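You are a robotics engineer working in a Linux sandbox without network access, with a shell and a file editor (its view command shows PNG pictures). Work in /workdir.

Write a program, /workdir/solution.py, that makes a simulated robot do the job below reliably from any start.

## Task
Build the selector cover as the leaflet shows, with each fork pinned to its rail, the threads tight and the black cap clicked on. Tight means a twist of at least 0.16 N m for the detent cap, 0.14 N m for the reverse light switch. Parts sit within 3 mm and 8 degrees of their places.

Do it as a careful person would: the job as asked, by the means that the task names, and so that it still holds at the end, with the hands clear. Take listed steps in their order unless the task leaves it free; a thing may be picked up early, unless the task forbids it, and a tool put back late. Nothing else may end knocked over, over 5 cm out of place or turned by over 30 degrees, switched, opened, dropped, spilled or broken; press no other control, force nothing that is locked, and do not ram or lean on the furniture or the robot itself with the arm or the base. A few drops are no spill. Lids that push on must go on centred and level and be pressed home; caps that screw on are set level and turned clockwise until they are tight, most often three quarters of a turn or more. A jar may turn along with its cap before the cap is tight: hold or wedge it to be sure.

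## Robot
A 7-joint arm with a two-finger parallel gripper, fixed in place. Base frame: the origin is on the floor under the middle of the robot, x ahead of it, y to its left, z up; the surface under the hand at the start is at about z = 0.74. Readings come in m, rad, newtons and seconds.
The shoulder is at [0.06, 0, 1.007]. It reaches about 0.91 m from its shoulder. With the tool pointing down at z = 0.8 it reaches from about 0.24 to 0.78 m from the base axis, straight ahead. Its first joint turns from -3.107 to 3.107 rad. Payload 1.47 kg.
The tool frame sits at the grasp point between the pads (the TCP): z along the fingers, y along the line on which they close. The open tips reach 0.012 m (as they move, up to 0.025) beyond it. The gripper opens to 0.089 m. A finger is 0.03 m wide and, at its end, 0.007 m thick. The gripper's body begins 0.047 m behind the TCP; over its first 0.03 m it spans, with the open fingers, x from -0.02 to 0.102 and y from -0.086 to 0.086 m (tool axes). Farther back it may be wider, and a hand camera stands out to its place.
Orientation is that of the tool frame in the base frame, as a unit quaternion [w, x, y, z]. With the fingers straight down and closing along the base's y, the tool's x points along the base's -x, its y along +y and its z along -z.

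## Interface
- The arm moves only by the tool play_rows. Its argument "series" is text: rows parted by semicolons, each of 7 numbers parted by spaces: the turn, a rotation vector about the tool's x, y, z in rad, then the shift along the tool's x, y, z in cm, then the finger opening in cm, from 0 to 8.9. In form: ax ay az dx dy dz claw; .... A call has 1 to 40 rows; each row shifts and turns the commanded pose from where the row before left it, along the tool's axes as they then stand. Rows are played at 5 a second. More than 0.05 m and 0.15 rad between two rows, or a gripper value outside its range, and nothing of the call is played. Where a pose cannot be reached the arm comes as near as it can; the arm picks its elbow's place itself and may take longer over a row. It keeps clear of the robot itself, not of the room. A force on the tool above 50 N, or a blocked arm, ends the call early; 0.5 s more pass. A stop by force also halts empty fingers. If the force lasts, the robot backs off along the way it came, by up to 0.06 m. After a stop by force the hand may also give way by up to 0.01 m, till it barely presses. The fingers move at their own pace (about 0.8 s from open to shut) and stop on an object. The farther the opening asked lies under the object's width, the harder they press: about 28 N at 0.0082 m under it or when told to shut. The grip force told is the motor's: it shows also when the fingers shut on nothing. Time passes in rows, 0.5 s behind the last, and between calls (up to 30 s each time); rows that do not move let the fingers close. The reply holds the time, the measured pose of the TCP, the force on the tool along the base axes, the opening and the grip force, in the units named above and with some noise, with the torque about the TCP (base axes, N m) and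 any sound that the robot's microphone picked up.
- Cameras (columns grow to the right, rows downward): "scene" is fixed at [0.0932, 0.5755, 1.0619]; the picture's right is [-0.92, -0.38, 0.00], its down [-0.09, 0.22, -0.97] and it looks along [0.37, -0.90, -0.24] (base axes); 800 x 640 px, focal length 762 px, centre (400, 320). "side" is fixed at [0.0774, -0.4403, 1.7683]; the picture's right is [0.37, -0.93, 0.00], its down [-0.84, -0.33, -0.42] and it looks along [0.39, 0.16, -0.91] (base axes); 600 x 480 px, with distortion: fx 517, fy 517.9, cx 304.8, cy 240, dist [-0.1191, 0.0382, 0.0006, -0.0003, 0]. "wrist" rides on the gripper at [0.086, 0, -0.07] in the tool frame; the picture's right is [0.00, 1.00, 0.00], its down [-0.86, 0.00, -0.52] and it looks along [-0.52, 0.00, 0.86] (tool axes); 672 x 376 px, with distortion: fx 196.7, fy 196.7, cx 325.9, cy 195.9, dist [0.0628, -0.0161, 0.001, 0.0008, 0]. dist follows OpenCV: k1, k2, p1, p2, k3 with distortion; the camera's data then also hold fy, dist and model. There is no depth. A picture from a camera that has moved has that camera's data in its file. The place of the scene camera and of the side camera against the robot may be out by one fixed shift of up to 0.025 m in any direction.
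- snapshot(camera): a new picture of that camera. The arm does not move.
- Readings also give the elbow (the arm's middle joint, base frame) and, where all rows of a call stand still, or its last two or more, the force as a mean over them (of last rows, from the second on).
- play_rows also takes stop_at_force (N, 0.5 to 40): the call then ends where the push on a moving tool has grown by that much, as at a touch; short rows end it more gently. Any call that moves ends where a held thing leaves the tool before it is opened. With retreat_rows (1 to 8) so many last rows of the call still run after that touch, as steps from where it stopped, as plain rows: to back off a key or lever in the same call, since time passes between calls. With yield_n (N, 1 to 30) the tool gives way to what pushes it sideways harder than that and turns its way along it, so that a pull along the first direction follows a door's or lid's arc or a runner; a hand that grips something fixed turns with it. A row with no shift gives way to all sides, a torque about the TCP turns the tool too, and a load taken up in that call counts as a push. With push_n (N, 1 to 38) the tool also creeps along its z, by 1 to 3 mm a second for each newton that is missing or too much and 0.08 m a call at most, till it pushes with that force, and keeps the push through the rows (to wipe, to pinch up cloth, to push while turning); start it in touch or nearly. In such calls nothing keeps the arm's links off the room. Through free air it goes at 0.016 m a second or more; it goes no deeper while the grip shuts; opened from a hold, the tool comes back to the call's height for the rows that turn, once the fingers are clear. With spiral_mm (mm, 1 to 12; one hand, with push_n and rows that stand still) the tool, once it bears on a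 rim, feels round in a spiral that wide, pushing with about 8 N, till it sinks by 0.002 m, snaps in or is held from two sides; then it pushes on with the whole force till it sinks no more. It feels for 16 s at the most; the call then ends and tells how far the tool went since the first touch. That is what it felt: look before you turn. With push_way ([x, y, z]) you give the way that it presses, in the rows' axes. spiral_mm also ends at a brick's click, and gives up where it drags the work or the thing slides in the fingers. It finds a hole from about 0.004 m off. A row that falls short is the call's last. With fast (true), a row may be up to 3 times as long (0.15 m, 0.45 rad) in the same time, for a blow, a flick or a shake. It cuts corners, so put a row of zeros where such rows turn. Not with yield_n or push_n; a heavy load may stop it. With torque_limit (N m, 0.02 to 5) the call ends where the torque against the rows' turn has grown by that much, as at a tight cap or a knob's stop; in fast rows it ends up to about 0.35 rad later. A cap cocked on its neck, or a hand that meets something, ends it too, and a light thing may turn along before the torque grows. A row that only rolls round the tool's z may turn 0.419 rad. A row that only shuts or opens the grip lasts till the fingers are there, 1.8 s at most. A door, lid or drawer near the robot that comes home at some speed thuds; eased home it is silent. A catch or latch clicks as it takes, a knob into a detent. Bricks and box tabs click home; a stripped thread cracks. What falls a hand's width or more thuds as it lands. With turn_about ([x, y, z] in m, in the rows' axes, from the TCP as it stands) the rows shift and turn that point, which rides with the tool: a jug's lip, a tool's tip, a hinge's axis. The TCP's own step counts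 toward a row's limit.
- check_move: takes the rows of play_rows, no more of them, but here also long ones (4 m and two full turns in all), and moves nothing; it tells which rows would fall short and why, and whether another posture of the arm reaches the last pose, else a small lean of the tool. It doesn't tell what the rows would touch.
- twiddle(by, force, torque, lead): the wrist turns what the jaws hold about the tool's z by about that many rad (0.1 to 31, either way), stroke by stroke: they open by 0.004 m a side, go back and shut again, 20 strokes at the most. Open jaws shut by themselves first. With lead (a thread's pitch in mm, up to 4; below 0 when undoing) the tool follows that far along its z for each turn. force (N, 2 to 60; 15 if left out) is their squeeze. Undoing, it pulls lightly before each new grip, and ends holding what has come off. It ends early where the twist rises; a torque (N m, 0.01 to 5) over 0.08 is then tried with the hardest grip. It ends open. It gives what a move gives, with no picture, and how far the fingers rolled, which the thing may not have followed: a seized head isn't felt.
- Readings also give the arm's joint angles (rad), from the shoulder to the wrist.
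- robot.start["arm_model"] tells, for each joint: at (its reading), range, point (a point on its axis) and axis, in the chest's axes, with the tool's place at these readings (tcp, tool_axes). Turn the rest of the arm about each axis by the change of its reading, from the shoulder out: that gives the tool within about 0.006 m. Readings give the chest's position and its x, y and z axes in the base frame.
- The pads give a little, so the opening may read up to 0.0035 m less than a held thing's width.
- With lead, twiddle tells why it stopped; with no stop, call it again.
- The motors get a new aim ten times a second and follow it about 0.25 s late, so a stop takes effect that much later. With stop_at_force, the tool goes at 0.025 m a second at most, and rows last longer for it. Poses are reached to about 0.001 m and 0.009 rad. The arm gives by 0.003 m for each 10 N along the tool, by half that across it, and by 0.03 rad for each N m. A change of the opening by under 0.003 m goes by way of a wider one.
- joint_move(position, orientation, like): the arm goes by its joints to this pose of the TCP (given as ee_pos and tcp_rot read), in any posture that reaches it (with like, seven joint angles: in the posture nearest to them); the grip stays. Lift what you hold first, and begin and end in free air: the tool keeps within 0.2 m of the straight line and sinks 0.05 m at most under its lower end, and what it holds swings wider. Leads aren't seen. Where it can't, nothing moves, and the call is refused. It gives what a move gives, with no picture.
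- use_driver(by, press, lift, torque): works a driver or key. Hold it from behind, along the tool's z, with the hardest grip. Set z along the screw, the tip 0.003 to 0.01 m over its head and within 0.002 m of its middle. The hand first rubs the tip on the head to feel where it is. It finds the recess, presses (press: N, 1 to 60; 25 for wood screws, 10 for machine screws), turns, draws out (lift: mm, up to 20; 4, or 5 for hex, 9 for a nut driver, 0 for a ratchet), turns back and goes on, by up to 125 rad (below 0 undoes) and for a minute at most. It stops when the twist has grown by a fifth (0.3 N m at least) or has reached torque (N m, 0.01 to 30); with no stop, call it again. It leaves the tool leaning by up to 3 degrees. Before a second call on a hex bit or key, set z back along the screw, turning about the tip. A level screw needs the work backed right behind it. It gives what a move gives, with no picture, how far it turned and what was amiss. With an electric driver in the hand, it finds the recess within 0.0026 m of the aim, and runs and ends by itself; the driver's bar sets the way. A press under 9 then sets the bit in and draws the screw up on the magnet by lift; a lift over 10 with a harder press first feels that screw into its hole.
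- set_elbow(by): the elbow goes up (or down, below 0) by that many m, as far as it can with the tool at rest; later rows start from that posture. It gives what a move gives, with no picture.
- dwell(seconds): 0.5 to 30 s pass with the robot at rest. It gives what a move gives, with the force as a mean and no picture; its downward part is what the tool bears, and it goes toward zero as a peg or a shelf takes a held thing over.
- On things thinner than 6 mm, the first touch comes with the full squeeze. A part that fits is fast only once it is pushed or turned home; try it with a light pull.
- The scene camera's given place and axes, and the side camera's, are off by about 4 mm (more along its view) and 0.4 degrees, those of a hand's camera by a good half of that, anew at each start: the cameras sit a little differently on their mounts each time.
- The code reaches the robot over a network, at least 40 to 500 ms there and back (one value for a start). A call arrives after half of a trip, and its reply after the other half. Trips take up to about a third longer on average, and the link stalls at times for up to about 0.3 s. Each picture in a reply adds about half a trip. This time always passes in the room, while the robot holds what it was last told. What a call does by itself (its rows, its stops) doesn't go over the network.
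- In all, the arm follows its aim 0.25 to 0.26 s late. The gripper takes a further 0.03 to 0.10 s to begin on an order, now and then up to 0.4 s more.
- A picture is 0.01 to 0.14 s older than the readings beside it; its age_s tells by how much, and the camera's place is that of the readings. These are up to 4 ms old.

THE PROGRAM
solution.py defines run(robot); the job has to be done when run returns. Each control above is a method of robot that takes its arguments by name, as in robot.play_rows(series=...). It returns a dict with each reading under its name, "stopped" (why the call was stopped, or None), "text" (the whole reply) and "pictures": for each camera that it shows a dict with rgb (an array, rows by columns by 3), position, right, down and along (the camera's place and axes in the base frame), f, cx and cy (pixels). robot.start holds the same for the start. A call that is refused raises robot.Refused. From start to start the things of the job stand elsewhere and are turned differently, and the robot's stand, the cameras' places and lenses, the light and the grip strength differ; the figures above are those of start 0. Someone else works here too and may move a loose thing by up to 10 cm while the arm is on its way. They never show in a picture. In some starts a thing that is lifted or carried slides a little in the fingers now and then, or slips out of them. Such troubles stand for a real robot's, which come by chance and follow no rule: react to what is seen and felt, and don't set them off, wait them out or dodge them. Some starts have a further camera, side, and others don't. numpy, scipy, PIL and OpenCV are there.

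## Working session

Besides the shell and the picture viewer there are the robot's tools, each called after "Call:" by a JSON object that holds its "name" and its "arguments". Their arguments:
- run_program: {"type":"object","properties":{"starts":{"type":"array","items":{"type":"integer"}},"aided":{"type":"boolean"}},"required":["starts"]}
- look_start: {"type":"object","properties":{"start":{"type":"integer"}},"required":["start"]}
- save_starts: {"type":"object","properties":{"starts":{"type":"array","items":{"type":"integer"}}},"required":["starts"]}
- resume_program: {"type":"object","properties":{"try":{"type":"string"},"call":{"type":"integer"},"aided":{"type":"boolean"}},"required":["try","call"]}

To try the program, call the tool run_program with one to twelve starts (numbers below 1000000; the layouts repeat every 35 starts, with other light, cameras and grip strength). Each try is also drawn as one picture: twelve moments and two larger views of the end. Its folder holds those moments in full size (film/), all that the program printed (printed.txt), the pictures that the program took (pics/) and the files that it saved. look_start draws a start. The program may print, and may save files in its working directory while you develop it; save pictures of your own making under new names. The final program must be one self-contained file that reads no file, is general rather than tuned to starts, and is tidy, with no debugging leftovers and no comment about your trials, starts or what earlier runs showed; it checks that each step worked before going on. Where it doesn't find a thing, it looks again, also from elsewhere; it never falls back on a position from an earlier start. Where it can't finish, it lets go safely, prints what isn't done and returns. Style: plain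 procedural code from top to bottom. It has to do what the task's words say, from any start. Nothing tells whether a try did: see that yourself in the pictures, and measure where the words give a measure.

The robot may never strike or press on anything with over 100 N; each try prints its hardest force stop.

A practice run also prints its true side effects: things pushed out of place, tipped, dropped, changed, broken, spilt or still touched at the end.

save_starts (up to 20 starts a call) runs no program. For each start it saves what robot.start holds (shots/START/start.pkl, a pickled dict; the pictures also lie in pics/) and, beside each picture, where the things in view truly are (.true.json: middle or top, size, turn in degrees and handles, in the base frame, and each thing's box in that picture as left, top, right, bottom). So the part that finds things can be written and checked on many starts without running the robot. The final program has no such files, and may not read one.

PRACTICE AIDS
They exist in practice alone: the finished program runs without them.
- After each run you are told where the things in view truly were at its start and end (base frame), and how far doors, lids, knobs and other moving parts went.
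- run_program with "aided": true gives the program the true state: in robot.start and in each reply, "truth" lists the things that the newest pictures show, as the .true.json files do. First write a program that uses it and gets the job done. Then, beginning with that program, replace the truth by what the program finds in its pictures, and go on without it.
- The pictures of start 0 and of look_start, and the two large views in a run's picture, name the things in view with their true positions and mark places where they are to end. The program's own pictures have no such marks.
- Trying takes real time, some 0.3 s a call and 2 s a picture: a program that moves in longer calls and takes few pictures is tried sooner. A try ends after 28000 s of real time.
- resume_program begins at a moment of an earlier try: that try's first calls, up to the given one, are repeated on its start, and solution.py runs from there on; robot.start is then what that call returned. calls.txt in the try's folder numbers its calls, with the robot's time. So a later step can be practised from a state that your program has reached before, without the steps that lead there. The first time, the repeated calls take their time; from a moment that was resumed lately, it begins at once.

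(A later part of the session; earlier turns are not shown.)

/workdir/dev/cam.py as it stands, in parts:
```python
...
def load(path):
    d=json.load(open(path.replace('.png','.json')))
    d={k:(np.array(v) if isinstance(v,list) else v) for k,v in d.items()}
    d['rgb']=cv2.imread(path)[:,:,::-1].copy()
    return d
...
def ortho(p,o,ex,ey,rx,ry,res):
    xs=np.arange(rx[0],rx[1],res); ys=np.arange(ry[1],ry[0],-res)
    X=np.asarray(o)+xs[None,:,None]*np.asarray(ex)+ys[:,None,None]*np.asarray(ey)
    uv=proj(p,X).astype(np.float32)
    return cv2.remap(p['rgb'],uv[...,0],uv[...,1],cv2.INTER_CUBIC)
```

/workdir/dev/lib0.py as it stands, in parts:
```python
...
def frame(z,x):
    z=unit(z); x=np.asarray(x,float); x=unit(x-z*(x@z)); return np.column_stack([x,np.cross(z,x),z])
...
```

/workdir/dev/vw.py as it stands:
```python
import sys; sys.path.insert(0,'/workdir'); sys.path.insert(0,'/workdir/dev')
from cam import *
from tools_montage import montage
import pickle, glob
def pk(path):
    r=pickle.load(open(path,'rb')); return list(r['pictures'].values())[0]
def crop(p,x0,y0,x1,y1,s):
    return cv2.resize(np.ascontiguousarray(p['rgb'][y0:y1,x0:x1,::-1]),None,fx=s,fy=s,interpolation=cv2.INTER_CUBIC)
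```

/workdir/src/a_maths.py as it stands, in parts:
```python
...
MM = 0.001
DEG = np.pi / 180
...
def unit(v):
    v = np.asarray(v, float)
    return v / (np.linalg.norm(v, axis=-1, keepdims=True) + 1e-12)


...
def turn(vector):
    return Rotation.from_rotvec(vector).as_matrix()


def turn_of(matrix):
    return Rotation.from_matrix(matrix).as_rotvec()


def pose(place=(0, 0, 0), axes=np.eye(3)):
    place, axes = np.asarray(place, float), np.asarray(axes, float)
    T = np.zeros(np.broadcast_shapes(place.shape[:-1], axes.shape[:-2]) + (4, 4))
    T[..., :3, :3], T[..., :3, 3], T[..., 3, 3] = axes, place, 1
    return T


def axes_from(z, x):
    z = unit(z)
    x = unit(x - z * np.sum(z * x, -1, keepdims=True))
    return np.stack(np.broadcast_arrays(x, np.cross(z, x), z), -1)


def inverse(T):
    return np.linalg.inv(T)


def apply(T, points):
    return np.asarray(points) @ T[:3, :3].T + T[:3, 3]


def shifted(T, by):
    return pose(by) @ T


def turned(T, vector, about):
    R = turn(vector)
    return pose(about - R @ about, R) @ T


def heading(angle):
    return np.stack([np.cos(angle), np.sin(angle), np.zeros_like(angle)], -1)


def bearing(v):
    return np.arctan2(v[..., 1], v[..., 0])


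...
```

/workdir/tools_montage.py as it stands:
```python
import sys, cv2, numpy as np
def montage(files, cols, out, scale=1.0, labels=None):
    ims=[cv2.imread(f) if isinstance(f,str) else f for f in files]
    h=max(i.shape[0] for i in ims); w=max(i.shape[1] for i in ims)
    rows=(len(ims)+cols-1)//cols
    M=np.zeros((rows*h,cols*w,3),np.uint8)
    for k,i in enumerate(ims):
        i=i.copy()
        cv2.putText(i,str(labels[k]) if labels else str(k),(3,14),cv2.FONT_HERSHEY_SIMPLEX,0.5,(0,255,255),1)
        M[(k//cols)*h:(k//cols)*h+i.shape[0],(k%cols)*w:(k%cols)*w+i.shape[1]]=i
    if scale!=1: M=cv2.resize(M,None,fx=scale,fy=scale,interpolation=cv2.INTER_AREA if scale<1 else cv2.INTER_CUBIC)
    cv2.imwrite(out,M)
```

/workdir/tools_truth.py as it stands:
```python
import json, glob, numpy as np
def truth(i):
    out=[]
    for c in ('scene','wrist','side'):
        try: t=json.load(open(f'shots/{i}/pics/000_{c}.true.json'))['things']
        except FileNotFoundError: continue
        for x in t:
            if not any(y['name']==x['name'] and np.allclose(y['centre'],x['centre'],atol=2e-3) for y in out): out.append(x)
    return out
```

View /workdir/start0/pics/000_scene.png

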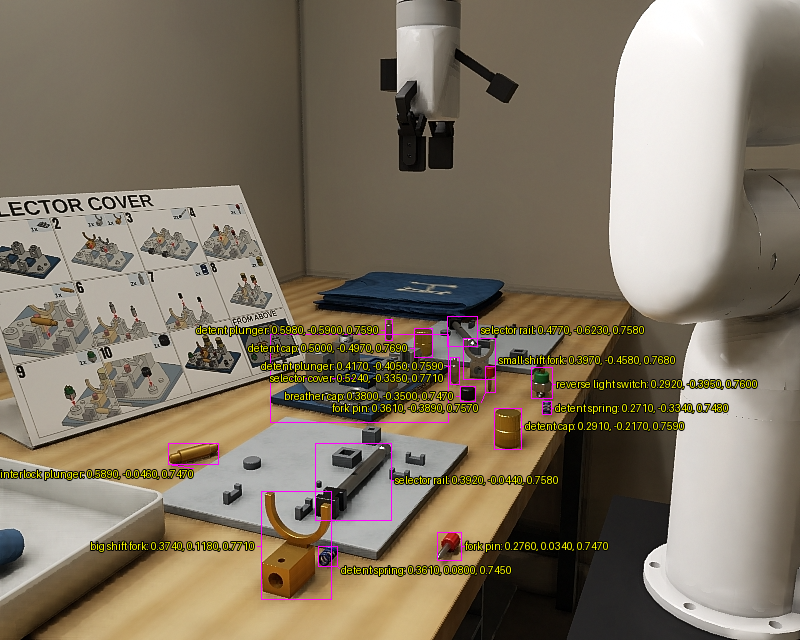

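```bash
cd /workdir
cat > src/b_solids.py <<'E'


# ---------------------------------------------------------------- solids

def circle(radius, sides=24):
    return radius * 2 / (1 + np.cos(np.pi / sides)) * heading(np.arange(sides) * 2 * np.pi / sides)[:, :2]


def solid(corners, paint):
    return Record(corners=np.asarray(corners, float) * MM, paint=paint, hole=False)


def prism(outline, low, high, paint):
    return solid([(x, y, z) for x, y in outline for z in (low, high)], paint)


def box(xs, ys, zs, paint):
    return prism([(x, y) for x in xs for y in ys], *zs, paint)


def cone(radii, ends, paint, at=(0, 0), along=2):
    """A round piece along the x, y or z axis (0, 1, 2), with its radius at either end."""
    corners = [np.insert(p + at, along, end) for r, end in zip(radii, ends) for p in circle(r)]
    return solid(corners, paint)


def rod(radius, ends, paint, at=(0, 0), along=2):
    return cone((radius, radius), ends, paint, at, along)


def bore(radius, ends, at=(0, 0), along=2):
    """A hole: it shows as its rims only."""
    piece = rod(radius, ends, 'hole', at, along)
    piece.hole = True
    return piece


def depth_in(shape, points):
    """How far each point lies inside each solid of a shape (below 0: outside)."""
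    return -np.maximum.reduceat(points @ shape.planes[:, :3].T + shape.planes[:, 3], shape.firsts, axis=-1)


def edges_of(hull, spacing):
    """Samples along a hull's edges: place, stretch, and the normals of the two faces."""
    rows = []
    for face, (triangle, others) in enumerate(zip(hull.simplices, hull.neighbors)):
        for k, other in enumerate(others):
            n1, n2 = hull.equations[[face, other], :3]
            if other > face and n1 @ n2 < 0.9999:
                a, b = hull.points[np.delete(triangle, k)]
                count = max(1, round(np.linalg.norm(b - a) / spacing))
                rows += [(a + (b - a) * (i + 0.5) / count, (b - a) / count, n1, n2) for i in range(count)]
    return np.array(rows)


def skin_of(hull, spacing):
    """Samples over a hull's faces: place and normal."""
    a, b, c = hull.points[hull.simplices].transpose(1, 0, 2)
    areas = np.cumsum(np.linalg.norm(np.cross(b - a, c - a), axis=1) / 2)
    count = int(areas[-1] / spacing ** 2) + 4
    face = np.searchsorted(areas, (np.arange(count) + 0.5) / count * areas[-1])
    u, v = (np.outer([0.7548777, 0.5698403], np.arange(count) + 1) % 1)[..., None]
    u, v = np.where(u + v > 1, (1 - u, 1 - v), (u, v))
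    return np.stack([a[face] + u * (b - a)[face] + v * (c - a)[face], hull.equations[face, :3]], 1)


def shape_of(pieces, spacing=2.0):
    """Joins convex pieces and samples the edges and faces that stay on the outside."""
    solids = [p for p in pieces if not p.hole]
    hulls = [ConvexHull(p.corners) for p in solids]
    planes = [np.unique(h.equations.round(7), axis=0) for h in hulls]
    shape = Record(solids=solids, planes=np.vstack(planes).astype(np.float32),
                   firsts=np.cumsum([0] + [len(p) for p in planes[:-1]]),
                   corners=np.vstack([p.corners for p in solids]))
    edges, skins, paints = [], [], []
    for piece, hull in zip(solids, hulls):
        rows = edges_of(hull, spacing * MM)
        across = np.cross(unit(rows[:, 1]), rows[:, 2])
        probes = rows[:, None, 0] + 0.15 * MM * (heading(np.arange(7.5, 360, 15) * DEG)[:, :2] @ np.stack([rows[:, 2], across], 1))
        filled = np.array([(depth_in(shape, p).max(1) > 0).mean() for p in probes])
        smooth = np.sum(rows[:, 2] * rows[:, 3], 1) > 0.95
        edges.append(rows[np.where(smooth, filled < 0.6, (abs(filled - 0.5) > 0.06) & (filled < 0.95))])
        skin = skin_of(hull, 1.3 * spacing * MM)
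        skins.append(skin[depth_in(shape, skin[:, 0] + 0.3 * MM * skin[:, 1]).max(1) < 0])
        paints += [piece.paint] * len(skins[-1])
    for piece in pieces:
        if piece.hole:
            hull = ConvexHull(piece.corners)
            rows = edges_of(hull, spacing * MM)
            rows = rows[np.sum(rows[:, 2] * rows[:, 3], 1) < 0.95]
            axis = unit(piece.corners[-1] - piece.corners[len(piece.corners) // 2 - 1])
            outward = axis * np.sign((rows[:, 0] - piece.corners.mean(0)) @ axis)[:, None]
            rows[:, 2], rows[:, 3] = outward, np.zeros(3)
            edges.append(rows[depth_in(shape, rows[:, 0] + 0.5 * MM * outward).max(1) < 0])
    shape.edges, shape.skin, shape.paints = np.vstack(edges), np.vstack(skins), np.array(paints)
    shape.smooth = np.sum(shape.edges[:, 2] * shape.edges[:, 3], 1) > 0.95
    shape.middle = (shape.corners.min(0) + shape.corners.max(0)) / 2
    shape.radius = np.linalg.norm(shape.corners - shape.middle, axis=1).max()
    return shape


def hidden_by(shape, points, eye):
    """Which points the shape hides from the eye (all in the shape's frame)."""
    hidden = np.zeros(len(points), bool)
    ways = unit(eye - points)
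    offset = shape.middle - points
    near = np.linalg.norm(offset - ways * np.maximum(np.sum(offset * ways, 1), 0)[:, None], axis=1) < shape.radius
    above = np.float32(points[near]) @ shape.planes[:, :3].T + (shape.planes[:, 3] + np.float32(0.2 * MM))
    rate = np.float32(ways[near]) @ shape.planes[:, :3].T + np.float32(1e-9)
    crossing = -above / rate
    enter = np.maximum.reduceat(np.where(rate < 0, crossing, 0), shape.firsts, axis=1)
    leave = np.minimum.reduceat(np.where(rate > 0, crossing, 1), shape.firsts, axis=1)
    hidden[near] = (np.maximum(enter, 0) < leave).any(1)
    return hidden
E
cat > dev/v1.py <<'E'
import sys; sys.path.insert(0,'/workdir/dev')
from vw import *
ims=[]
for k in range(8):
    p=pk(f'runs/004_start0/c{k}.pkl'); ims.append(crop(p,130,40,530,376,1.7))
montage(ims[:4],2,'tmp/a.png');montage(ims[4:],2,'tmp/b.png')
E
python dev/v1.py
```

```text
(no output)
```

View /workdir/tmp/a.png

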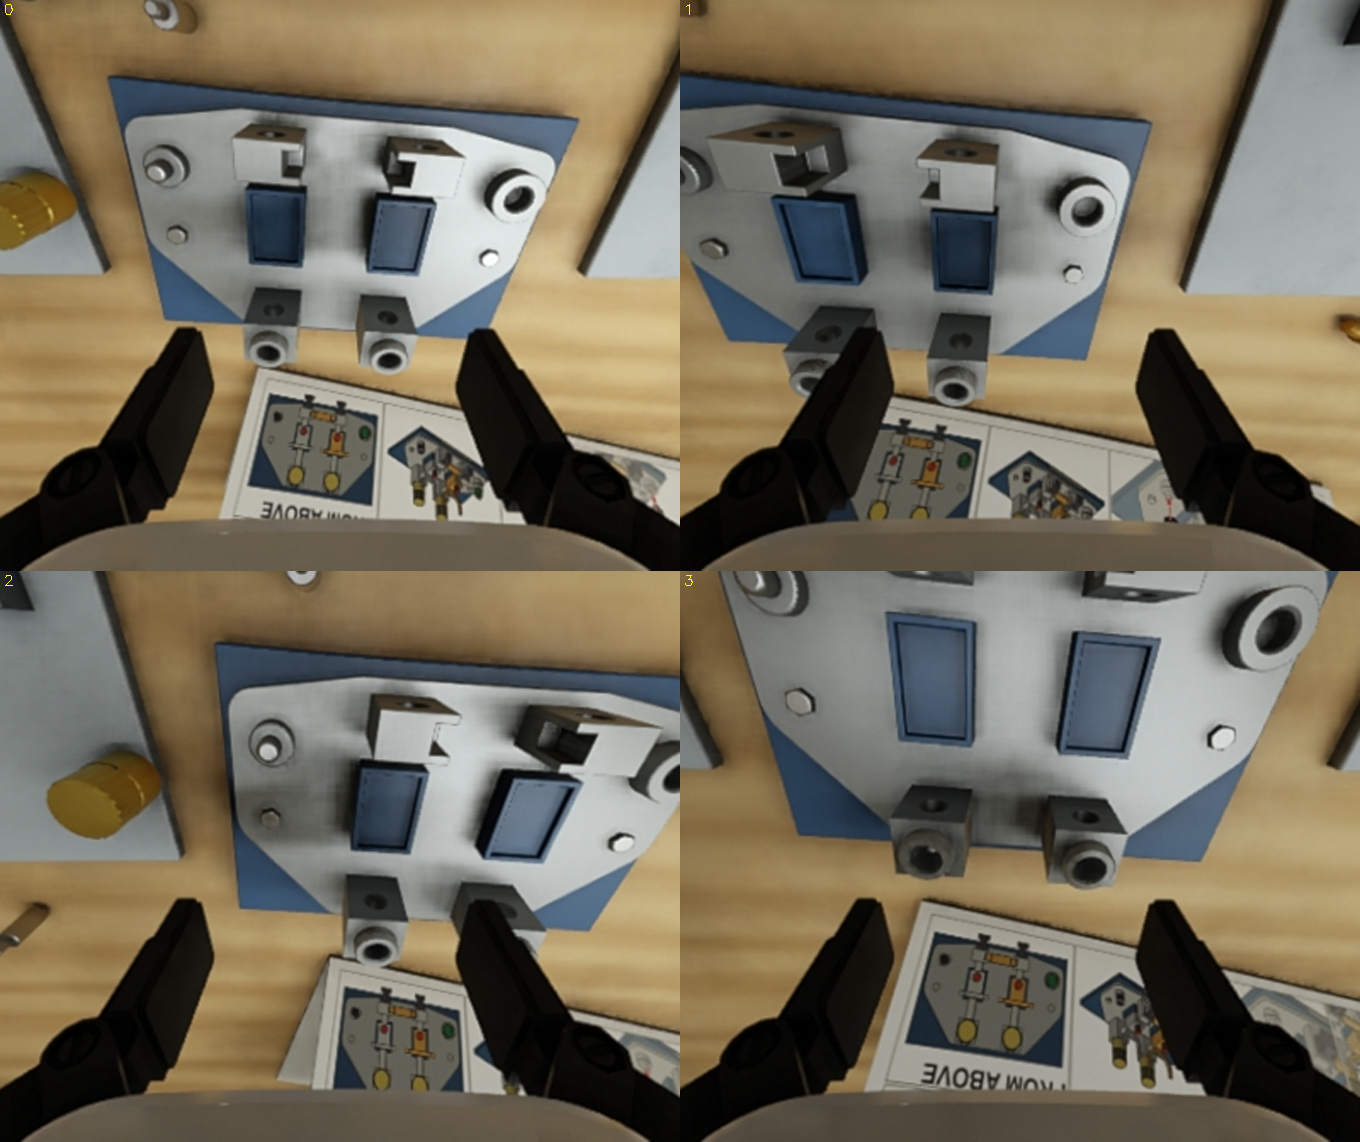

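```bash
cd /workdir; cat > src/d_fitting.py <<'E'


# ---------------------------------------------------------------- fitting shapes to pictures

CAMERA = pose([0.0856, 0, -0.0704], axes_from([-0.5171, 0, 0.8559], Y))


def view_of(picture, opening):
    """A hand camera picture with its lens, its stated pose and the pixels that the hand leaves free."""
    right, along = np.array(picture['right']), np.array(picture['along'])
    view = Record(rgb=np.ascontiguousarray(picture['rgb']), dist=picture.get('dist', np.zeros(5)),
                  stated=pose(picture['position'], axes_from(along, right)), opening=opening,
                  focal=np.array([picture['f'], picture.get('fy', picture['f'])]),
                  centre=np.array([picture['cx'], picture['cy']]))
    view.tool = view.stated @ inverse(CAMERA)
    view.free = np.ones(view.rgb.shape[:2], np.uint8)
    return view


def project(view, points):
    """Pixels of points that are given in the camera's frame."""
    k1, k2, p1, p2 = view.dist[:4]
    depth = np.maximum(points[..., 2], 0.005)
    x, y = points[..., 0] / depth, points[..., 1] / depth
    r2 = np.minimum(x * x + y * y, 4.0)
    gain = 1 + r2 * (k1 + k2 * r2) + 2 * (p1 * y + p2 * x) * (r2 < 4)
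    return np.stack([x * gain + p2 * r2, y * gain + p1 * r2], -1) * view.focal + view.centre


def eye_of(cell, view):
    return view.stated @ cell.mount


def pixels_of(cell, view, points):
    return project(view, apply(inverse(eye_of(cell, view)), points))


def sample(image, pixels, smooth=True):
    """Values of an image at any array of pixels; zero outside of it."""
    flat = np.float32(pixels).reshape(-1, 2)
    grid = np.resize(flat, (len(flat) // 512 + 1, 512, 2))
    values = cv2.remap(image, grid, None, cv2.INTER_LINEAR if smooth else cv2.INTER_NEAREST)
    return values.reshape((-1,) + image.shape[2:])[:len(flat)].reshape(pixels.shape[:-1] + image.shape[2:])


def in_sight(cell, view, points, things):
    """Which points are in the picture, with neither the hand nor one of the things in front."""
    clear = sample(view.free, pixels_of(cell, view, points), False) > 0
    eye = eye_of(cell, view)[:3, 3]
    for thing in things:
        back = inverse(thing.pose)
        clear[clear] = ~hidden_by(thing.shape, apply(back, points[clear]), apply(back, eye))
    return clear


def facing_edges(shape, eye):
    """Edge samples that are turned toward an eye given in the shape's frame."""
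    front = np.einsum('ik,ijk->ij', eye - shape.edges[:, 0], shape.edges[:, 2:]) > 0
    return np.flatnonzero(np.where(shape.smooth, front[:, 0] != front[:, 1], front.any(1)))


def seen_edges(cell, view, thing, others):
    index = facing_edges(thing.shape, apply(inverse(thing.pose), eye_of(cell, view)[:3, 3]))
    return index[in_sight(cell, view, apply(thing.pose, thing.shape.edges[index, 0]), [thing, *others])]


def match_edges(cell, view, thing, index, reach):
    """Searches across each edge sample for the nearest step in colour, up to `reach` pixels."""
    eye = eye_of(cell, view)
    points = apply(thing.pose, thing.shape.edges[index, 0])
    stretch = thing.shape.edges[index, 1] @ thing.pose[:3, :3].T
    across = unit(np.cross(points - eye[:3, 3], stretch))
    here, aside, ahead = pixels_of(cell, view, np.stack([points, points + across * 1e-4, points + stretch]))
    normal = unit((ahead - here)[:, ::-1] * [1, -1])
    scale = np.sum((aside - here) * normal, 1) / 1e-4
    steps = np.arange(-reach - 1, reach + 1.1, 0.5)
    line = here[:, None] + steps[:, None] * normal[:, None]
    beside = 0.7 * unit(ahead - here)[:, None]
    colours = sum(np.float32(sample(view.rgb, line + k * beside)) for k in (-1, 0, 1)) / 3
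    slope = np.linalg.norm(colours[:, 2:] - colours[:, :-2], axis=2) / np.sqrt(colours[:, 1:-1].mean(2) + 20)
    before, peak, after = slope[:, :-2], slope[:, 1:-1], slope[:, 2:]
    merit = ((peak >= before) & (peak > after)) * np.sqrt(peak) * np.exp(-(steps[2:-2] / reach) ** 2)
    best = (np.arange(len(index)), merit.argmax(1))
    fine = 0.25 * (after[best] - before[best]) / np.maximum(2 * peak[best] - before[best] - after[best], 1e-6)
    strength = np.where(merit[best] > 0, peak[best] ** 2 / (peak[best] ** 2 + 1), 0)
    return Record(points=points, across=across * scale[:, None], eye=eye, strength=strength,
                  off=steps[2:-2][best[1]] + np.clip(fine, -0.25, 0.25),
                  length=np.minimum(np.linalg.norm(ahead - here, axis=1), 3))


def nudged(T, step, about):
    return shifted(turned(T, step[3:], about), step[:3])


def fit(cell, views, thing, play, others=(), reaches=(5, 3, 2, 1.5), mount_play=None):
    """Moves a thing until its edges lie on those in the views; returns the share that does.

    `play` is the 6 x 6 covariance of its pose (shift, then turn about its middle, in base axes).
    With `mount_play` the camera's seat on the hand is corrected along with it.
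    """
    size = 6 if mount_play is None else 12
    prior = np.zeros((size, size))
    prior[:6, :6] = np.linalg.inv(play)
    if mount_play is not None:
        prior[6:, 6:] = np.linalg.inv(mount_play)
    moved, support = np.zeros(size), 0.0
    for stage, reach in enumerate(reaches):
        if stage % 2 == 0:
            seen = [(view, seen_edges(cell, view, thing, others)) for view in views]
        found = [match_edges(cell, view, thing, index, reach) for view, index in seen if len(index)]
        if not found:
            return 0.0
        middle = apply(thing.pose, thing.shape.middle)
        J = np.vstack([np.hstack([m.across, np.cross(m.points - middle, m.across), -m.across @ m.eye[:3, :3],
                                  np.cross(m.across, m.points - m.eye[:3, 3]) @ m.eye[:3, :3]])[:, :size] for m in found])
        off, strength, length = (np.concatenate([getattr(m, k) for m in found]) for k in ('off', 'strength', 'length'))
        step = np.zeros(size)
        for width in np.array([0.7, 0.45, 0.3, 0.3]) * reach:
            weight = 0.2 * strength * length / (1 + ((off - J @ step) / width) ** 2) ** 2
            information = prior + J.T @ (J * weight[:, None])
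            step = np.linalg.solve(information, J.T @ (weight * off) - prior @ moved)
        moved += step
        thing.pose = nudged(thing.pose, step[:6], middle)
        if mount_play is not None:
            cell.mount = cell.mount @ pose(step[6:9], turn(step[9:]))
        support = np.sum(length * strength * np.exp(-(off - J @ step) ** 2)) / length.sum()
        thing.doubt = np.linalg.inv(information)[:6, :6]
    return support


def spread(shift, tilt=0.0, yaw=None, lift=None):
    """Covariance of a pose from its likely errors in millimetres and degrees."""
    errors = [shift * MM, shift * MM, (shift if lift is None else lift) * MM,
              tilt * DEG, tilt * DEG, (tilt if yaw is None else yaw) * DEG]
    return np.diag(np.square(errors) + 1e-12)
E
cat > dev/env.py <<'E'
import sys,glob,json,pickle,time,os
sys.path.insert(0,'/workdir');sys.path.insert(0,'/workdir/dev')
for _f in sorted(glob.glob('/workdir/src/*.py')): exec(compile(open(_f).read(),_f,'exec'))
np.set_printoptions(precision=4,suppress=True,linewidth=200)
from tools_montage import montage
from tools_truth import truth
import cam as _cam
def pkview(path,opening=0.0887):
    r=pickle.load(open(path,'rb')); return view_of(list(r['pictures'].values())[0],opening)
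def fview(path,opening=0.0887): return view_of(_cam.load(path),opening)
def survey(s):
    d=pickle.load(open(f'/workdir/runs/008_start{s}/survey.pkl','rb'))
    fs=sorted(glob.glob(f'/workdir/runs/008_start{s}/pics/*wrist.png'))[1:]
    out=[]
    for f,(tag,p,_,_,claw) in zip(fs,d['views']):
        p=dict(p);p['rgb']=cv2.imread(f)[:,:,::-1];v=view_of(p,0.0887);v.tag=tag;out.append(v)
    return out
def overlay(cell,view,things,scale=3,pad=15,others=(),box_=None,col=(0,0,255),draw=True):
    px=np.vstack([pixels_of(cell,view,apply(t.pose,t.shape.corners)) for t in things])
    h,w=view.rgb.shape[:2]
    x0,y0=np.clip(px.min(0)-pad,0,[w-2,h-2]).astype(int);x1,y1=np.clip(px.max(0)+pad,[x0+2,y0+2],[w,h]).astype(int)
    if box_: x0,y0,x1,y1=box_
    im=cv2.resize(np.ascontiguousarray(view.rgb[y0:y1,x0:x1,::-1]),None,fx=scale,fy=scale,interpolation=cv2.INTER_CUBIC)
    for t in things if draw else []:
        idx=seen_edges(cell,view,t,[o for o in list(things)+list(others) if o is not t])
        if not len(idx): continue
        p=pixels_of(cell,view,apply(t.pose,t.shape.edges[idx,0]))
        for u in ((p-[x0,y0]+0.5)*scale-0.5).round().astype(int):
            if 0<=u[0]<im.shape[1] and 0<=u[1]<im.shape[0]: im[u[1]:u[1]+1+(scale>3),u[0]:u[0]+1+(scale>3)]=col
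    return im
def flat(x,y,yaw,z=0.74): return pose([x,y,z],turn(yaw*Z))
E
cat > dev/v2.py <<'E'
exec(open('/workdir/dev/env.py').read())
import cam
p=[list(pickle.load(open(f'runs/004_start0/c{k}.pkl','rb'))['pictures'].values())[0] for k in range(8)]
print({k:v for k,v in p[0].items() if k!='rgb'})
yaw=-94*DEG;ex=heading(yaw);ey=heading(yaw+np.pi/2)
im=cam.ortho(p[0],[0.524,-0.335,0.74+0.018],ex,ey,(-.125,.125),(-.085,.085),0.0002)[:,:,::-1].copy()
for x in range(-120,121,10):
    for y in range(-80,81,10): cv2.circle(im,(int((x+125)*5),int((85-y)*5)),2 if x%50==0 and y%50==0 else 1,(0,0,255),-1)
cv2.imwrite('tmp/a.png',im)
E
python dev/v2.py
```

```text
{'position': array([ 0.4368, -0.3361,  0.9324]), 'right': array([-0.0004,  1.    , -0.0013]), 'down': array([0.8546, 0.001 , 0.5193]), 'along': array([ 0.5193, -0.0009, -0.8546]), 'f': 196.7, 'cx': 325.9, 'cy': 195.9, 'fy': 196.7, 'dist': array([ 0.0628, -0.0161,  0.001 ,  0.0008,  0.    ]), 'model': 'radial', 'age_s': 0.036}
```

View /workdir/tmp/a.png

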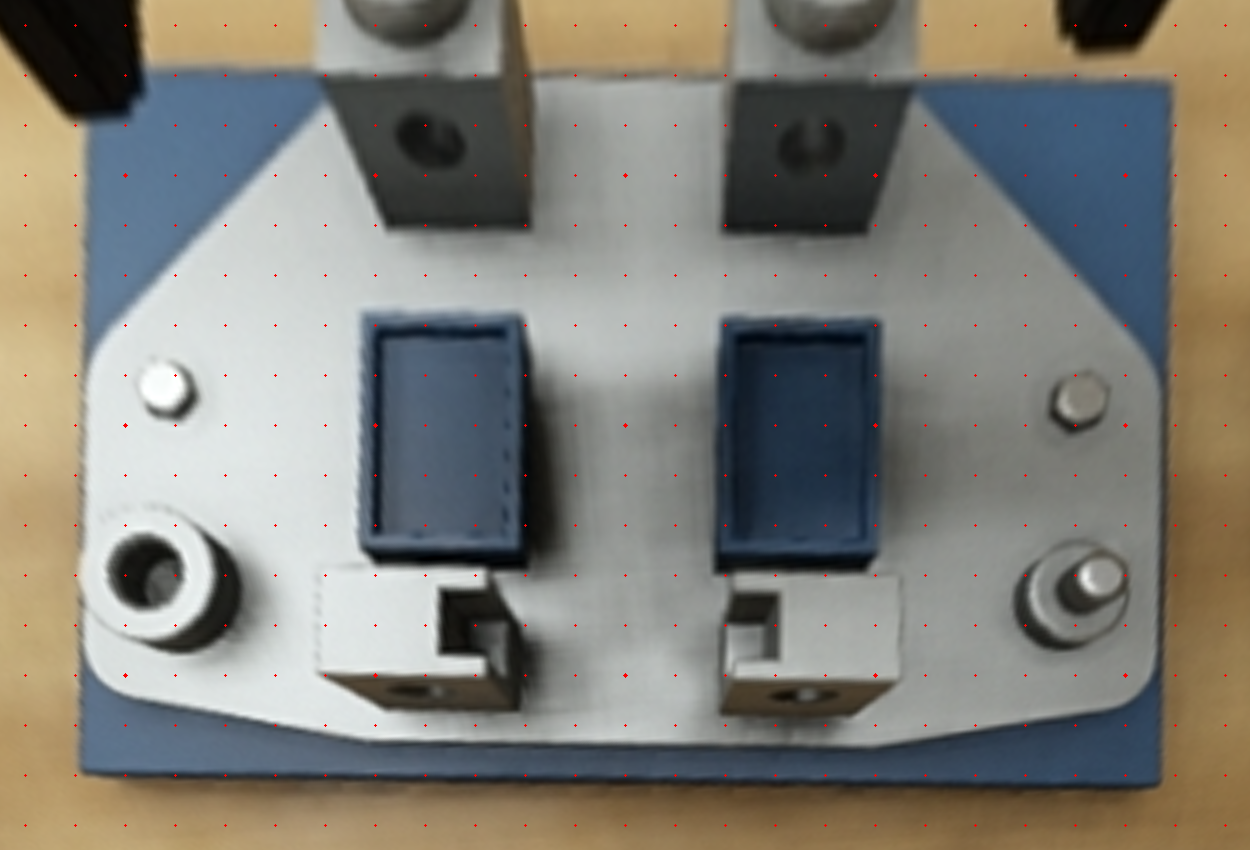

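```bash
cd /workdir; cat > src/c_shapes.py <<'E'


# ---------------------------------------------------------------- the hand

def tip_reach(opening):
    """How far the finger tips stand out beyond the TCP."""
    return (np.sqrt(55 ** 2 - (opening / MM / 2 - 8.9) ** 2) - 29.85) * MM


def hand_pieces(opening):
    inner, tip = opening / MM / 2, tip_reach(opening) / MM
    pieces = [box((-40, 40), (-40, 40), (-150, -62), 'hand'), box((70, 102), (-17, 17), (-92, -62), 'hand')]
    for side in (-1, 1):
        pad = [(x, side * (inner + y), tip - z) for x in (-15, 15) for y, z in ((0, 0), (7, 0), (0, 40), (15, 40), (15, 12))]
        link = [(x, side * y, z) for x in (-17, 17)
                for y, z in ((inner + 3, tip - 38), (inner + 34, tip - 45), (inner + 34, tip - 62), (45, -80), (10, -65))]
        pieces += [solid(pad, 'hand'), solid(link, 'hand')]
    return pieces
E
cat > dev/refine.py <<'E'
exec(open('/workdir/dev/env.py').read())
def tie(pieces,shape):
    C=np.vstack([p.corners for p in pieces]);own=np.concatenate([[k]*len(p.corners) for k,p in enumerate(pieces)])
    A=[];B=[];F=[]
    for P,S in shape.edges[:,:2]:
        s=unit(S);t=(C-P)@s;d=np.linalg.norm(C-P-t[:,None]*s,axis=1);on=np.flatnonzero(d<1e-7)
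        best=None
        for a in on[t[on]<0]:
            for b in on[(t[on]>0)&(own[on]==own[a])]:
                k=(t[b]-t[a])/np.linalg.norm(S);e=abs(k-round(k))+1e-3*(t[b]-t[a])
                if best is None or e<best[0]: best=(e,a,b)
        _,a,b=best;A.append(a);B.append(b);F.append(-t[a]/(t[b]-t[a]))
    return np.array(A),np.array(B),np.array(F)[:,None]
def refine(build,par,free,groups,reaches=(3,2,1.5,1.5),spacing=2.0,sig=1.5,verbose=True):
    par=dict(par);p0=dict(par)
    for reach in reaches:
        pieces=build(Record(**par));shape=shape_of(pieces,spacing);A,B,F=tie(pieces,shape)
        C0=np.vstack([p.corners for p in pieces]);D=[]
        for k in free:
            C=np.vstack([p.corners for p in build(Record(**{**par,k:par[k]+0.01}))]);d=(C-C0)/0.01
            D.append(d[A]*(1-F)+d[B]*F)
        D=np.stack(D,1);n=len(free);data=[]
        for g in groups:
            g.thing.shape=shape;Js=[];ms=[]
            mid=apply(g.thing.pose,shape.middle)
            for v in g.views:
                idx=seen_edges(g.cell,v,g.thing,g.others)
                if not len(idx): continue
                m=match_edges(g.cell,v,g.thing,idx,reach);ms.append(m)
                Js.append(np.hstack([np.einsum('ikj,ij->ik',D[idx],m.across@g.thing.pose[:3,:3]),m.across,np.cross(m.points-mid,m.across),-m.across@m.eye[:3,:3],np.cross(m.across,m.points-m.eye[:3,3])@m.eye[:3,:3]]))
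            data.append((np.vstack(Js),)+tuple(np.concatenate([getattr(m,k) for m in ms]) for k in('off','strength','length')))
        N=n+12*len(groups);step=np.zeros(N)
        for width in np.array([0.7,0.45,0.3,0.3])*reach:
            H=np.zeros((N,N));b=np.zeros(N);H[:n,:n]=np.eye(n)/sig**2;b[:n]=[(p0[k]-par[k])/sig**2 for k in free]
            for i,(g,(J,off,st,ln)) in enumerate(zip(groups,data)):
                ix=np.r_[np.arange(n),n+12*i+np.arange(12)]
                w=0.2*st*ln/(1+((off-J@step[ix])/width)**2)**2
                H[np.ix_(ix,ix)]+=J.T@(J*w[:,None]);b[ix]+=J.T@(w*off)
                H[np.ix_(ix[n:n+6],ix[n:n+6])]+=np.linalg.inv(g.play)
                H[np.ix_(ix[n+6:],ix[n+6:])]+=np.linalg.inv(g.mount_play if g.mount_play is not None else np.eye(6)*1e-14)
            step=np.linalg.solve(H,b)
        for j,k in enumerate(free): par[k]+=step[j]
        sup=[]
        for i,(g,(J,off,st,ln)) in enumerate(zip(groups,data)):
            s=step[n+12*i:n+12*i+12];g.thing.pose=nudged(g.thing.pose,s[:6],apply(g.thing.pose,shape.middle))
            g.cell.mount=g.cell.mount@pose(s[6:9],turn(s[9:]))
            sup.append(np.sum(ln*st*np.exp(-(off-J@np.r_[step[:n],s])**2))/ln.sum())
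        if verbose: print('reach',reach,np.round(sup,2))
    sd=np.sqrt(np.diag(np.linalg.inv(H))[:n])
    if verbose: print(', '.join('%s=%.2f%s'%(k,par[k],'' if s<0.15 else '(%.1f)'%s) for k,s in zip(free,sd)))
    shape=shape_of(build(Record(**par)),spacing)
    for g in groups: g.thing.shape=shape
    return par
def handmask(view):
    view.free=np.ones(view.rgb.shape[:2],np.uint8)
    for p in hand_pieces(view.opening):
        pts=apply(inverse(CAMERA),np.vstack([p.corners,(p.corners[:,None]*0.5+p.corners[None]*0.5).reshape(-1,3)]));pts=pts[pts[:,2]>0.012]
        if len(pts)>2: cv2.fillConvexPoly(view.free,cv2.convexHull(project(view,pts).round().astype(np.int32)),0)
    return view
E
cat > dev/v3.py <<'E'
exec(open('/workdir/dev/refine.py').read())
ims=[]
for f,o in [('004_start0/c0',0.0887),('005_start0/claw0',0.06),('005_start0/claw2',0.02),('005_start0/claw4',0.0)]:
    v=handmask(pkview(f'runs/{f}.pkl',o));im=np.clip((v.rgb[:,:,::-1]/255.)**0.5*255,0,255).astype(np.uint8).copy()
    cs,_=cv2.findContours(1-v.free,cv2.RETR_LIST,cv2.CHAIN_APPROX_NONE);cv2.drawContours(im,cs,-1,(0,0,255),1);ims.append(im)
montage(ims,2,'tmp/a.png')
E
python dev/v3.py
```

```text
(no output)
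```

View /workdir/tmp/a.png

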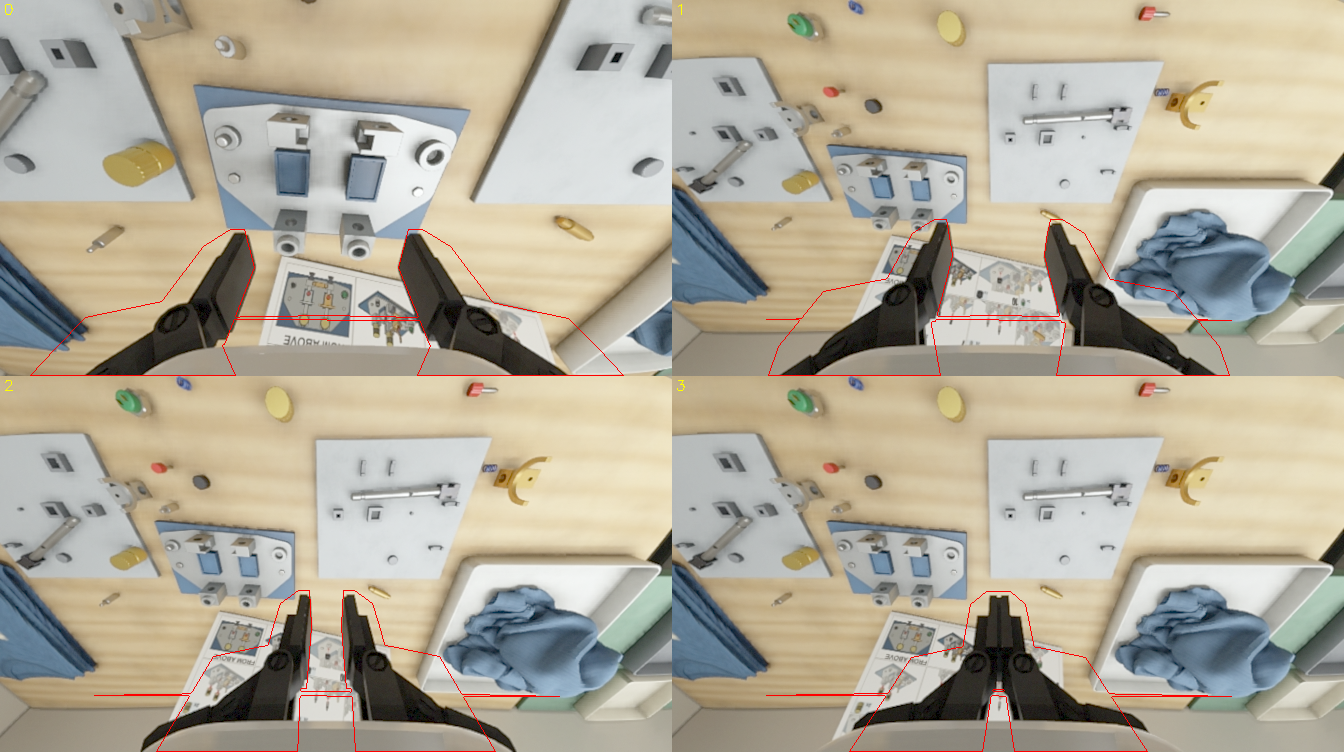

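```bash
cd /workdir; cat > dev/v3.py <<'E'
exec(open('/workdir/dev/refine.py').read())
ims=[]
for f,o in [('004_start0/c0',0.0887),('005_start0/claw2',0.02)]:
    v=pkview(f'runs/{f}.pkl',o);g=np.clip((v.rgb[:,:,::-1]/255.)**0.45*255,0,255).astype(np.uint8)
    ys=np.arange(-100,100,1/6);zs=np.arange(30,-60,-1/6)
    P=np.stack(np.broadcast_arrays(15.,ys[None],zs[:,None]),-1)*MM
    im=sample(g,project(v,apply(inverse(CAMERA),P))).copy()
    for y in range(-100,100,10):
        for z in range(-60,31,10): cv2.circle(im,((y+100)*6,(30-z)*6),3 if y%50==0 and z%50==0 else 1,(0,0,255),-1)
    ims.append(im)
montage(ims,1,'tmp/a.png')
E
python dev/v3.py
```

```text
(no output)
```

View /workdir/tmp/a.png

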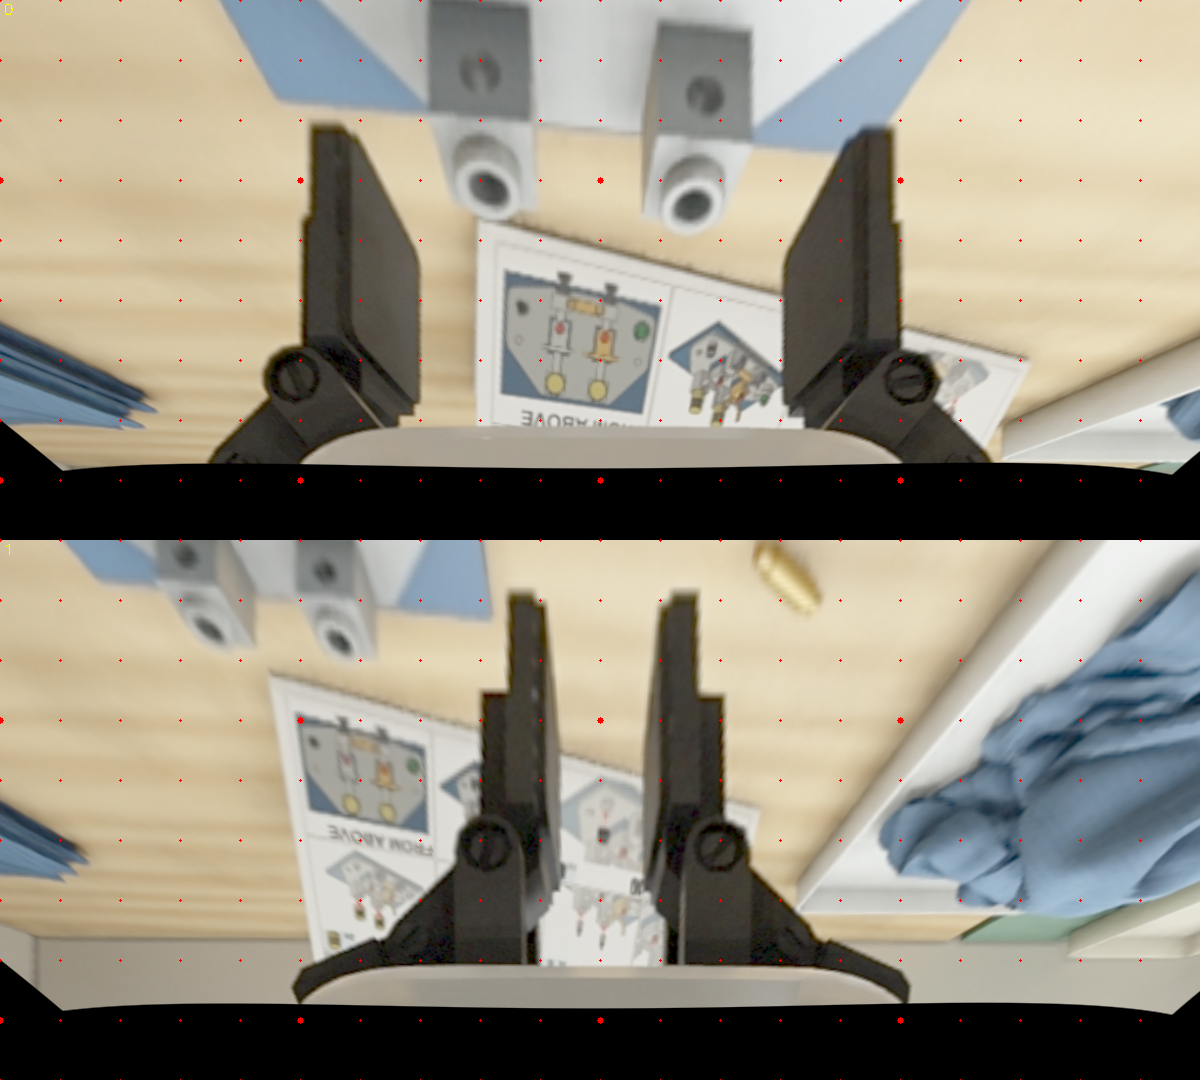

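```bash
cd /workdir; cat > src/c_shapes.py <<'E'


# ---------------------------------------------------------------- the hand

def tip_reach(opening):
    """How far the finger tips stand out beyond the TCP."""
    return (np.sqrt(55 ** 2 - (opening / MM / 2 - 8.9) ** 2) - 29.85) * MM


def hand_pieces(opening):
    """The pads and ribs of the fingers, their links, the gripper's body and the camera."""
    inner, tip = opening / MM / 2, tip_reach(opening) / MM
    pad = [(x, y, z) for x, z in ((-12, 0), (12, 0), (-15, -3), (15, -3), (-15, -45), (15, -45)) for y in (0, 7)]
    rib = [(x, y, z) for x in (-9, 9) for y in (0, 13) for z in (-10, -45)]
    link = [(x, y, z) for x in (-16, 16) for y, z in ((0, -42), (16, -40), (36, -60), (36, -72), (0, -72))]
    fingers = [solid((np.array(part) + [0, inner, tip]) * [1, side, 1], 'hand') for part in (pad, rib, link) for side in (-1, 1)]
    body = [(x * side, y, z) for x, z in ((27, -47), (40, -77), (40, -160)) for side in (-1, 1) for y in (-55, 55)]
    return fingers + [solid(body, 'hand'), box((68, 102), (-22, 22), (-95, -52), 'hand')]
E
python - <<'E'
s=open('/workdir/src/d_fitting.py').read()
s=s.replace("""    view.free = np.ones(view.rgb.shape[:2], np.uint8)
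    return view
""","""    view.free = np.ones(view.rgb.shape[:2], np.uint8)
    for piece in hand_pieces(opening)[:-1]:
        points = apply(inverse(CAMERA), (piece.corners[:, None] + piece.corners).reshape(-1, 3) / 2)
        outline = project(view, points[points[:, 2] > 0.015]).round().astype(np.int32)
        cv2.fillConvexPoly(view.free, cv2.convexHull(outline), 0)
    return view
""")
open('/workdir/src/d_fitting.py','w').write(s)
E
cat > dev/fitcover.py <<'E'
exec(open('/workdir/dev/refine.py').read())
def cover(p):
    half=[(p.a1x,p.a1y),(p.a2x,p.a2y),(p.a3x,p.a3y),(p.a3x,p.a4y),(p.a5x,p.a5y),(p.a6x,p.a6y)]
    P=[box((-115,115),(-75,75),(0,p.bz),'blue'),prism([(s*x,y) for x,y in half for s in(-1,1)],p.bz,p.pz,'grey')]
    for s in(-1,1):
        c=s*p.rx
        P+=[box((c-p.kw,c+p.kw),(p.ky0,p.ky1),(p.pz,p.kf),'blue')]
        for t in(-1,1): P+=[box((c+t*p.kw,c+t*p.ki),(p.ky0,p.ky1),(p.kf,p.kz),'blue')]
        P+=[box((c-p.ki,c+p.ki),(p.ky0,p.ki0),(p.kf,p.kz),'blue'),box((c-p.ki,c+p.ki),(p.ki1,p.ky1),(p.kf,p.kz),'blue')]
        P+=[box((s*p.sx,s*p.fx1),(p.fy0,p.fy1),(p.pz,p.fz),'grey'),box((s*p.fx0,s*p.sx),(p.fy0,p.sy0),(p.pz,p.fz),'grey'),box((s*p.fx0,s*p.sx),(p.sy1,p.fy1),(p.pz,p.fz),'grey'),box((s*p.fx0,s*p.sx),(p.sy0,p.sy1),(p.pz,p.sz),'grey')]
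        P+=[box((s*p.rx0,s*p.rx1),(p.ry0,p.ry1),(p.pz,p.rz),'grey'),rod(p.nr,(p.rz,p.nz),'grey',(c,p.ny)),bore(p.nb,(p.rz-3,p.nz),(c,p.ny))]
        P+=[bore(p.br,(p.fy0,p.fy1),(c,p.az),1),bore(p.br,(p.ry0,p.ry1),(c,p.az),1)]
        P+=[rod(p.hr,(p.pz,p.hz),'grey',(s*p.hx,p.hy))]
    P+=[rod(p.wr,(p.pz,p.wz),'grey',(p.wx,p.wy)),bore(p.wb,(p.pz-1,p.wz),(p.wx,p.wy))]
    P+=[rod(p.vr,(p.pz,p.vz),'grey',(p.vx,p.vy)),rod(p.ur,(p.vz,p.uz),'grey',(p.vx,p.vy))]
    return P
par=dict(bz=8,pz=16,a1x=50,a1y=-64,a2x=103,a2y=-54,a3x=108,a3y=-46,a4y=10,a5x=104,a5y=18,a6x=54,a6y=70,rx=33,kw=14.5,ki=12,ky0=-29,ky1=15,ki0=-26.5,ki1=12.5,kf=28,kz=32,sx=28,fx0=19,fx1=47,fy0=-55,fy1=-37,sy0=-51.5,sy1=-40.5,fz=56,sz=38,rx0=19,rx1=47,ry0=36,ry1=62,rz=54,nr=10,nz=62,ny=48.5,nb=6.5,br=6.3,az=43,hr=5.5,hz=21,hx=89,hy=4,wr=13,wz=29,wx=-88,wy=-35,wb=6.5,vr=10,vz=22,vx=87,vy=-36,ur=4.5,uz=32)
shape=shape_of(cover(Record(**par)));print(len(shape.edges),len(shape.planes))
groups=[]
MP=np.diag([0.003**2]*3+[0.005**2]*3)
for s in ['c',0,3,12,22,28]:
    t=[t for t in truth(0 if s=='c' else s) if t['name']=='selector cover'][0]
    views=[pkview(f'runs/004_start0/c{k}.pkl') for k in range(8)] if s=='c' else [v for v in survey(s) if v.tag=='cover']
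    cell=Record(mount=np.eye(4));th=Record(shape=shape,pose=flat(*t['centre'][:2],t['yaw']*DEG))
    t0=time.time();sup=fit(cell,views,th,spread(3,0,2,0),mount_play=MP,reaches=(6,4,3,2))
    print(s,round(sup,2),round(time.time()-t0,2),(th.pose[:3,3]-t['centre'])[:2]*1000,bearing(th.pose[:3,0])/DEG-t['yaw'],cell.mount[:3,3]*1000,turn_of(cell.mount[:3,:3])/DEG)
    groups.append(Record(cell=cell,views=views,thing=th,others=[],play=spread(3,0,2,0),mount_play=MP))
par=refine(cover,par,list(par),groups,reaches=(3,3,2,2,1.5,1.5,1.5),sig=2)
pickle.dump(par,open('tmp/coverpar.pkl','wb'))
for g in groups: print(g.thing.pose[:3,3],bearing(g.thing.pose[:3,0])/DEG,g.cell.mount[:3,3]*1000,turn_of(g.cell.mount[:3,:3])/DEG)
g=groups[0];montage([overlay(g.cell,g.views[k],[g.thing],scale=4,pad=3) for k in (0,)],1,'tmp/a.png')
g=groups[2];montage([overlay(g.cell,g.views[k],[g.thing],scale=3,pad=3) for k in (1,2)],1,'tmp/b.png')
E
time python dev/fitcover.py
```

```text
4218 322
c 0.41 0.5 [-1.3364  0.0728] -0.07071316009498219 [-0.3656  0.4595 -0.9106] [ 0.688   0.1257 -0.4479]
0 0.36 0.31 [-1.0363  0.0719] -0.7045769989436934 [-0.5853  0.5915  0.3505] [0.7915 0.0983 0.0386]
3 0.41 0.33 [ 1.2146 -0.1085] 0.21640562584455836 [-0.4587  0.2873  3.9093] [ 0.4927 -0.222  -0.274 ]
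12 0.41 0.31 [-0.5733  0.2378] -0.0727941221601327 [0.6035 1.4841 3.1866] [0.4996 0.0414 0.4014]
22 0.45 0.32 [ 0.8426 -0.7447] -0.5260799126201476 [0.52   2.6434 2.2933] [ 0.2533 -0.0764  0.1879]
28 0.39 0.33 [-0.7925  0.4597] -0.11652930650774351 [ 1.0459  1.807  -0.0626] [ 0.8466 -0.4994  0.0044]
reach 3 [0.46 0.45 0.52 0.49 0.54 0.41]
reach 3 [0.57 0.61 0.66 0.6  0.65 0.5 ]
reach 2 [0.67 0.7  0.71 0.69 0.71 0.65]
reach 2 [0.68 0.71 0.72 0.7  0.72 0.7 ]
reach 1.5 [0.69 0.71 0.72 0.71 0.73 0.71]
reach 1.5 [0.69 0.71 0.72 0.72 0.73 0.72]
reach 1.5 [0.69 0.71 0.72 0.72 0.73 0.72]
bz=11.30, pz=18.44, a1x=51.80(0.4), a1y=-67.70, a2x=104.43(0.3), a2y=-58.58, a3x=109.64, a3y=-50.46(0.4), a4y=7.02(0.4), a5x=105.02(0.5), a5y=15.01(0.6), a6x=54.50, a6y=69.16, rx=34.05, kw=15.34, ki=12.86, ky0=-30.79, ky1=11.41, ki0=-30.81, ki1=11.47, kf=26.86, kz=30.89, sx=27.80, fx0=20.16, fx1=47.59, fy0=-58.48, fy1=-39.41, sy0=-54.73, sy1=-44.16, fz=53.66, sz=34.59(0.3), rx0=19.00, rx1=49.10, ry0=36.06, ry1=64.19, rz=53.86, nr=10.06, nz=62.24, ny=49.99, nb=7.04, br=6.01, az=40.47(0.2), hr=4.90, hz=21.64(0.2), hx=91.74, hy=2.48, wr=12.65, wz=29.83, wx=-89.96, wy=-37.98, wb=7.27, vr=9.92, vz=18.59(0.2), vx=90.00, vy=-37.94, ur=4.87, uz=26.51(0.2)
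[ 0.5239 -0.3353  0.74  ] -94.43077062672522 [-0.7407 -1.2492 -5.7638] [ 0.2375  0.1142 -0.314 ]
[ 0.524  -0.3353  0.74  ] -94.23644800391138 [-0.6641 -1.5265 -5.908 ] [ 0.0911  0.1296 -0.5081]
[0.6484 0.2174 0.74  ] 48.25683809273888 [-1.6632 -1.4745  0.3902] [-0.253   0.0676 -0.4629]
[0.5333 0.2237 0.74  ] -138.72201677594552 [1.3527 1.1997 0.6905] [ 0.0587  0.0264 -0.0596]
[ 0.4653 -0.1294  0.74  ] 49.38634279764061 [ 0.1487  2.6478 -0.7394] [-0.0988  0.1048  0.2603]
[0.6891 0.216  0.74  ] -130.05288461056455 [-1.8904 -0.7156 -6.7048] [0.0554 0.1757 0.1122]
real	0m23.807s
user	0m33.125s
sys	0m0.623s
```

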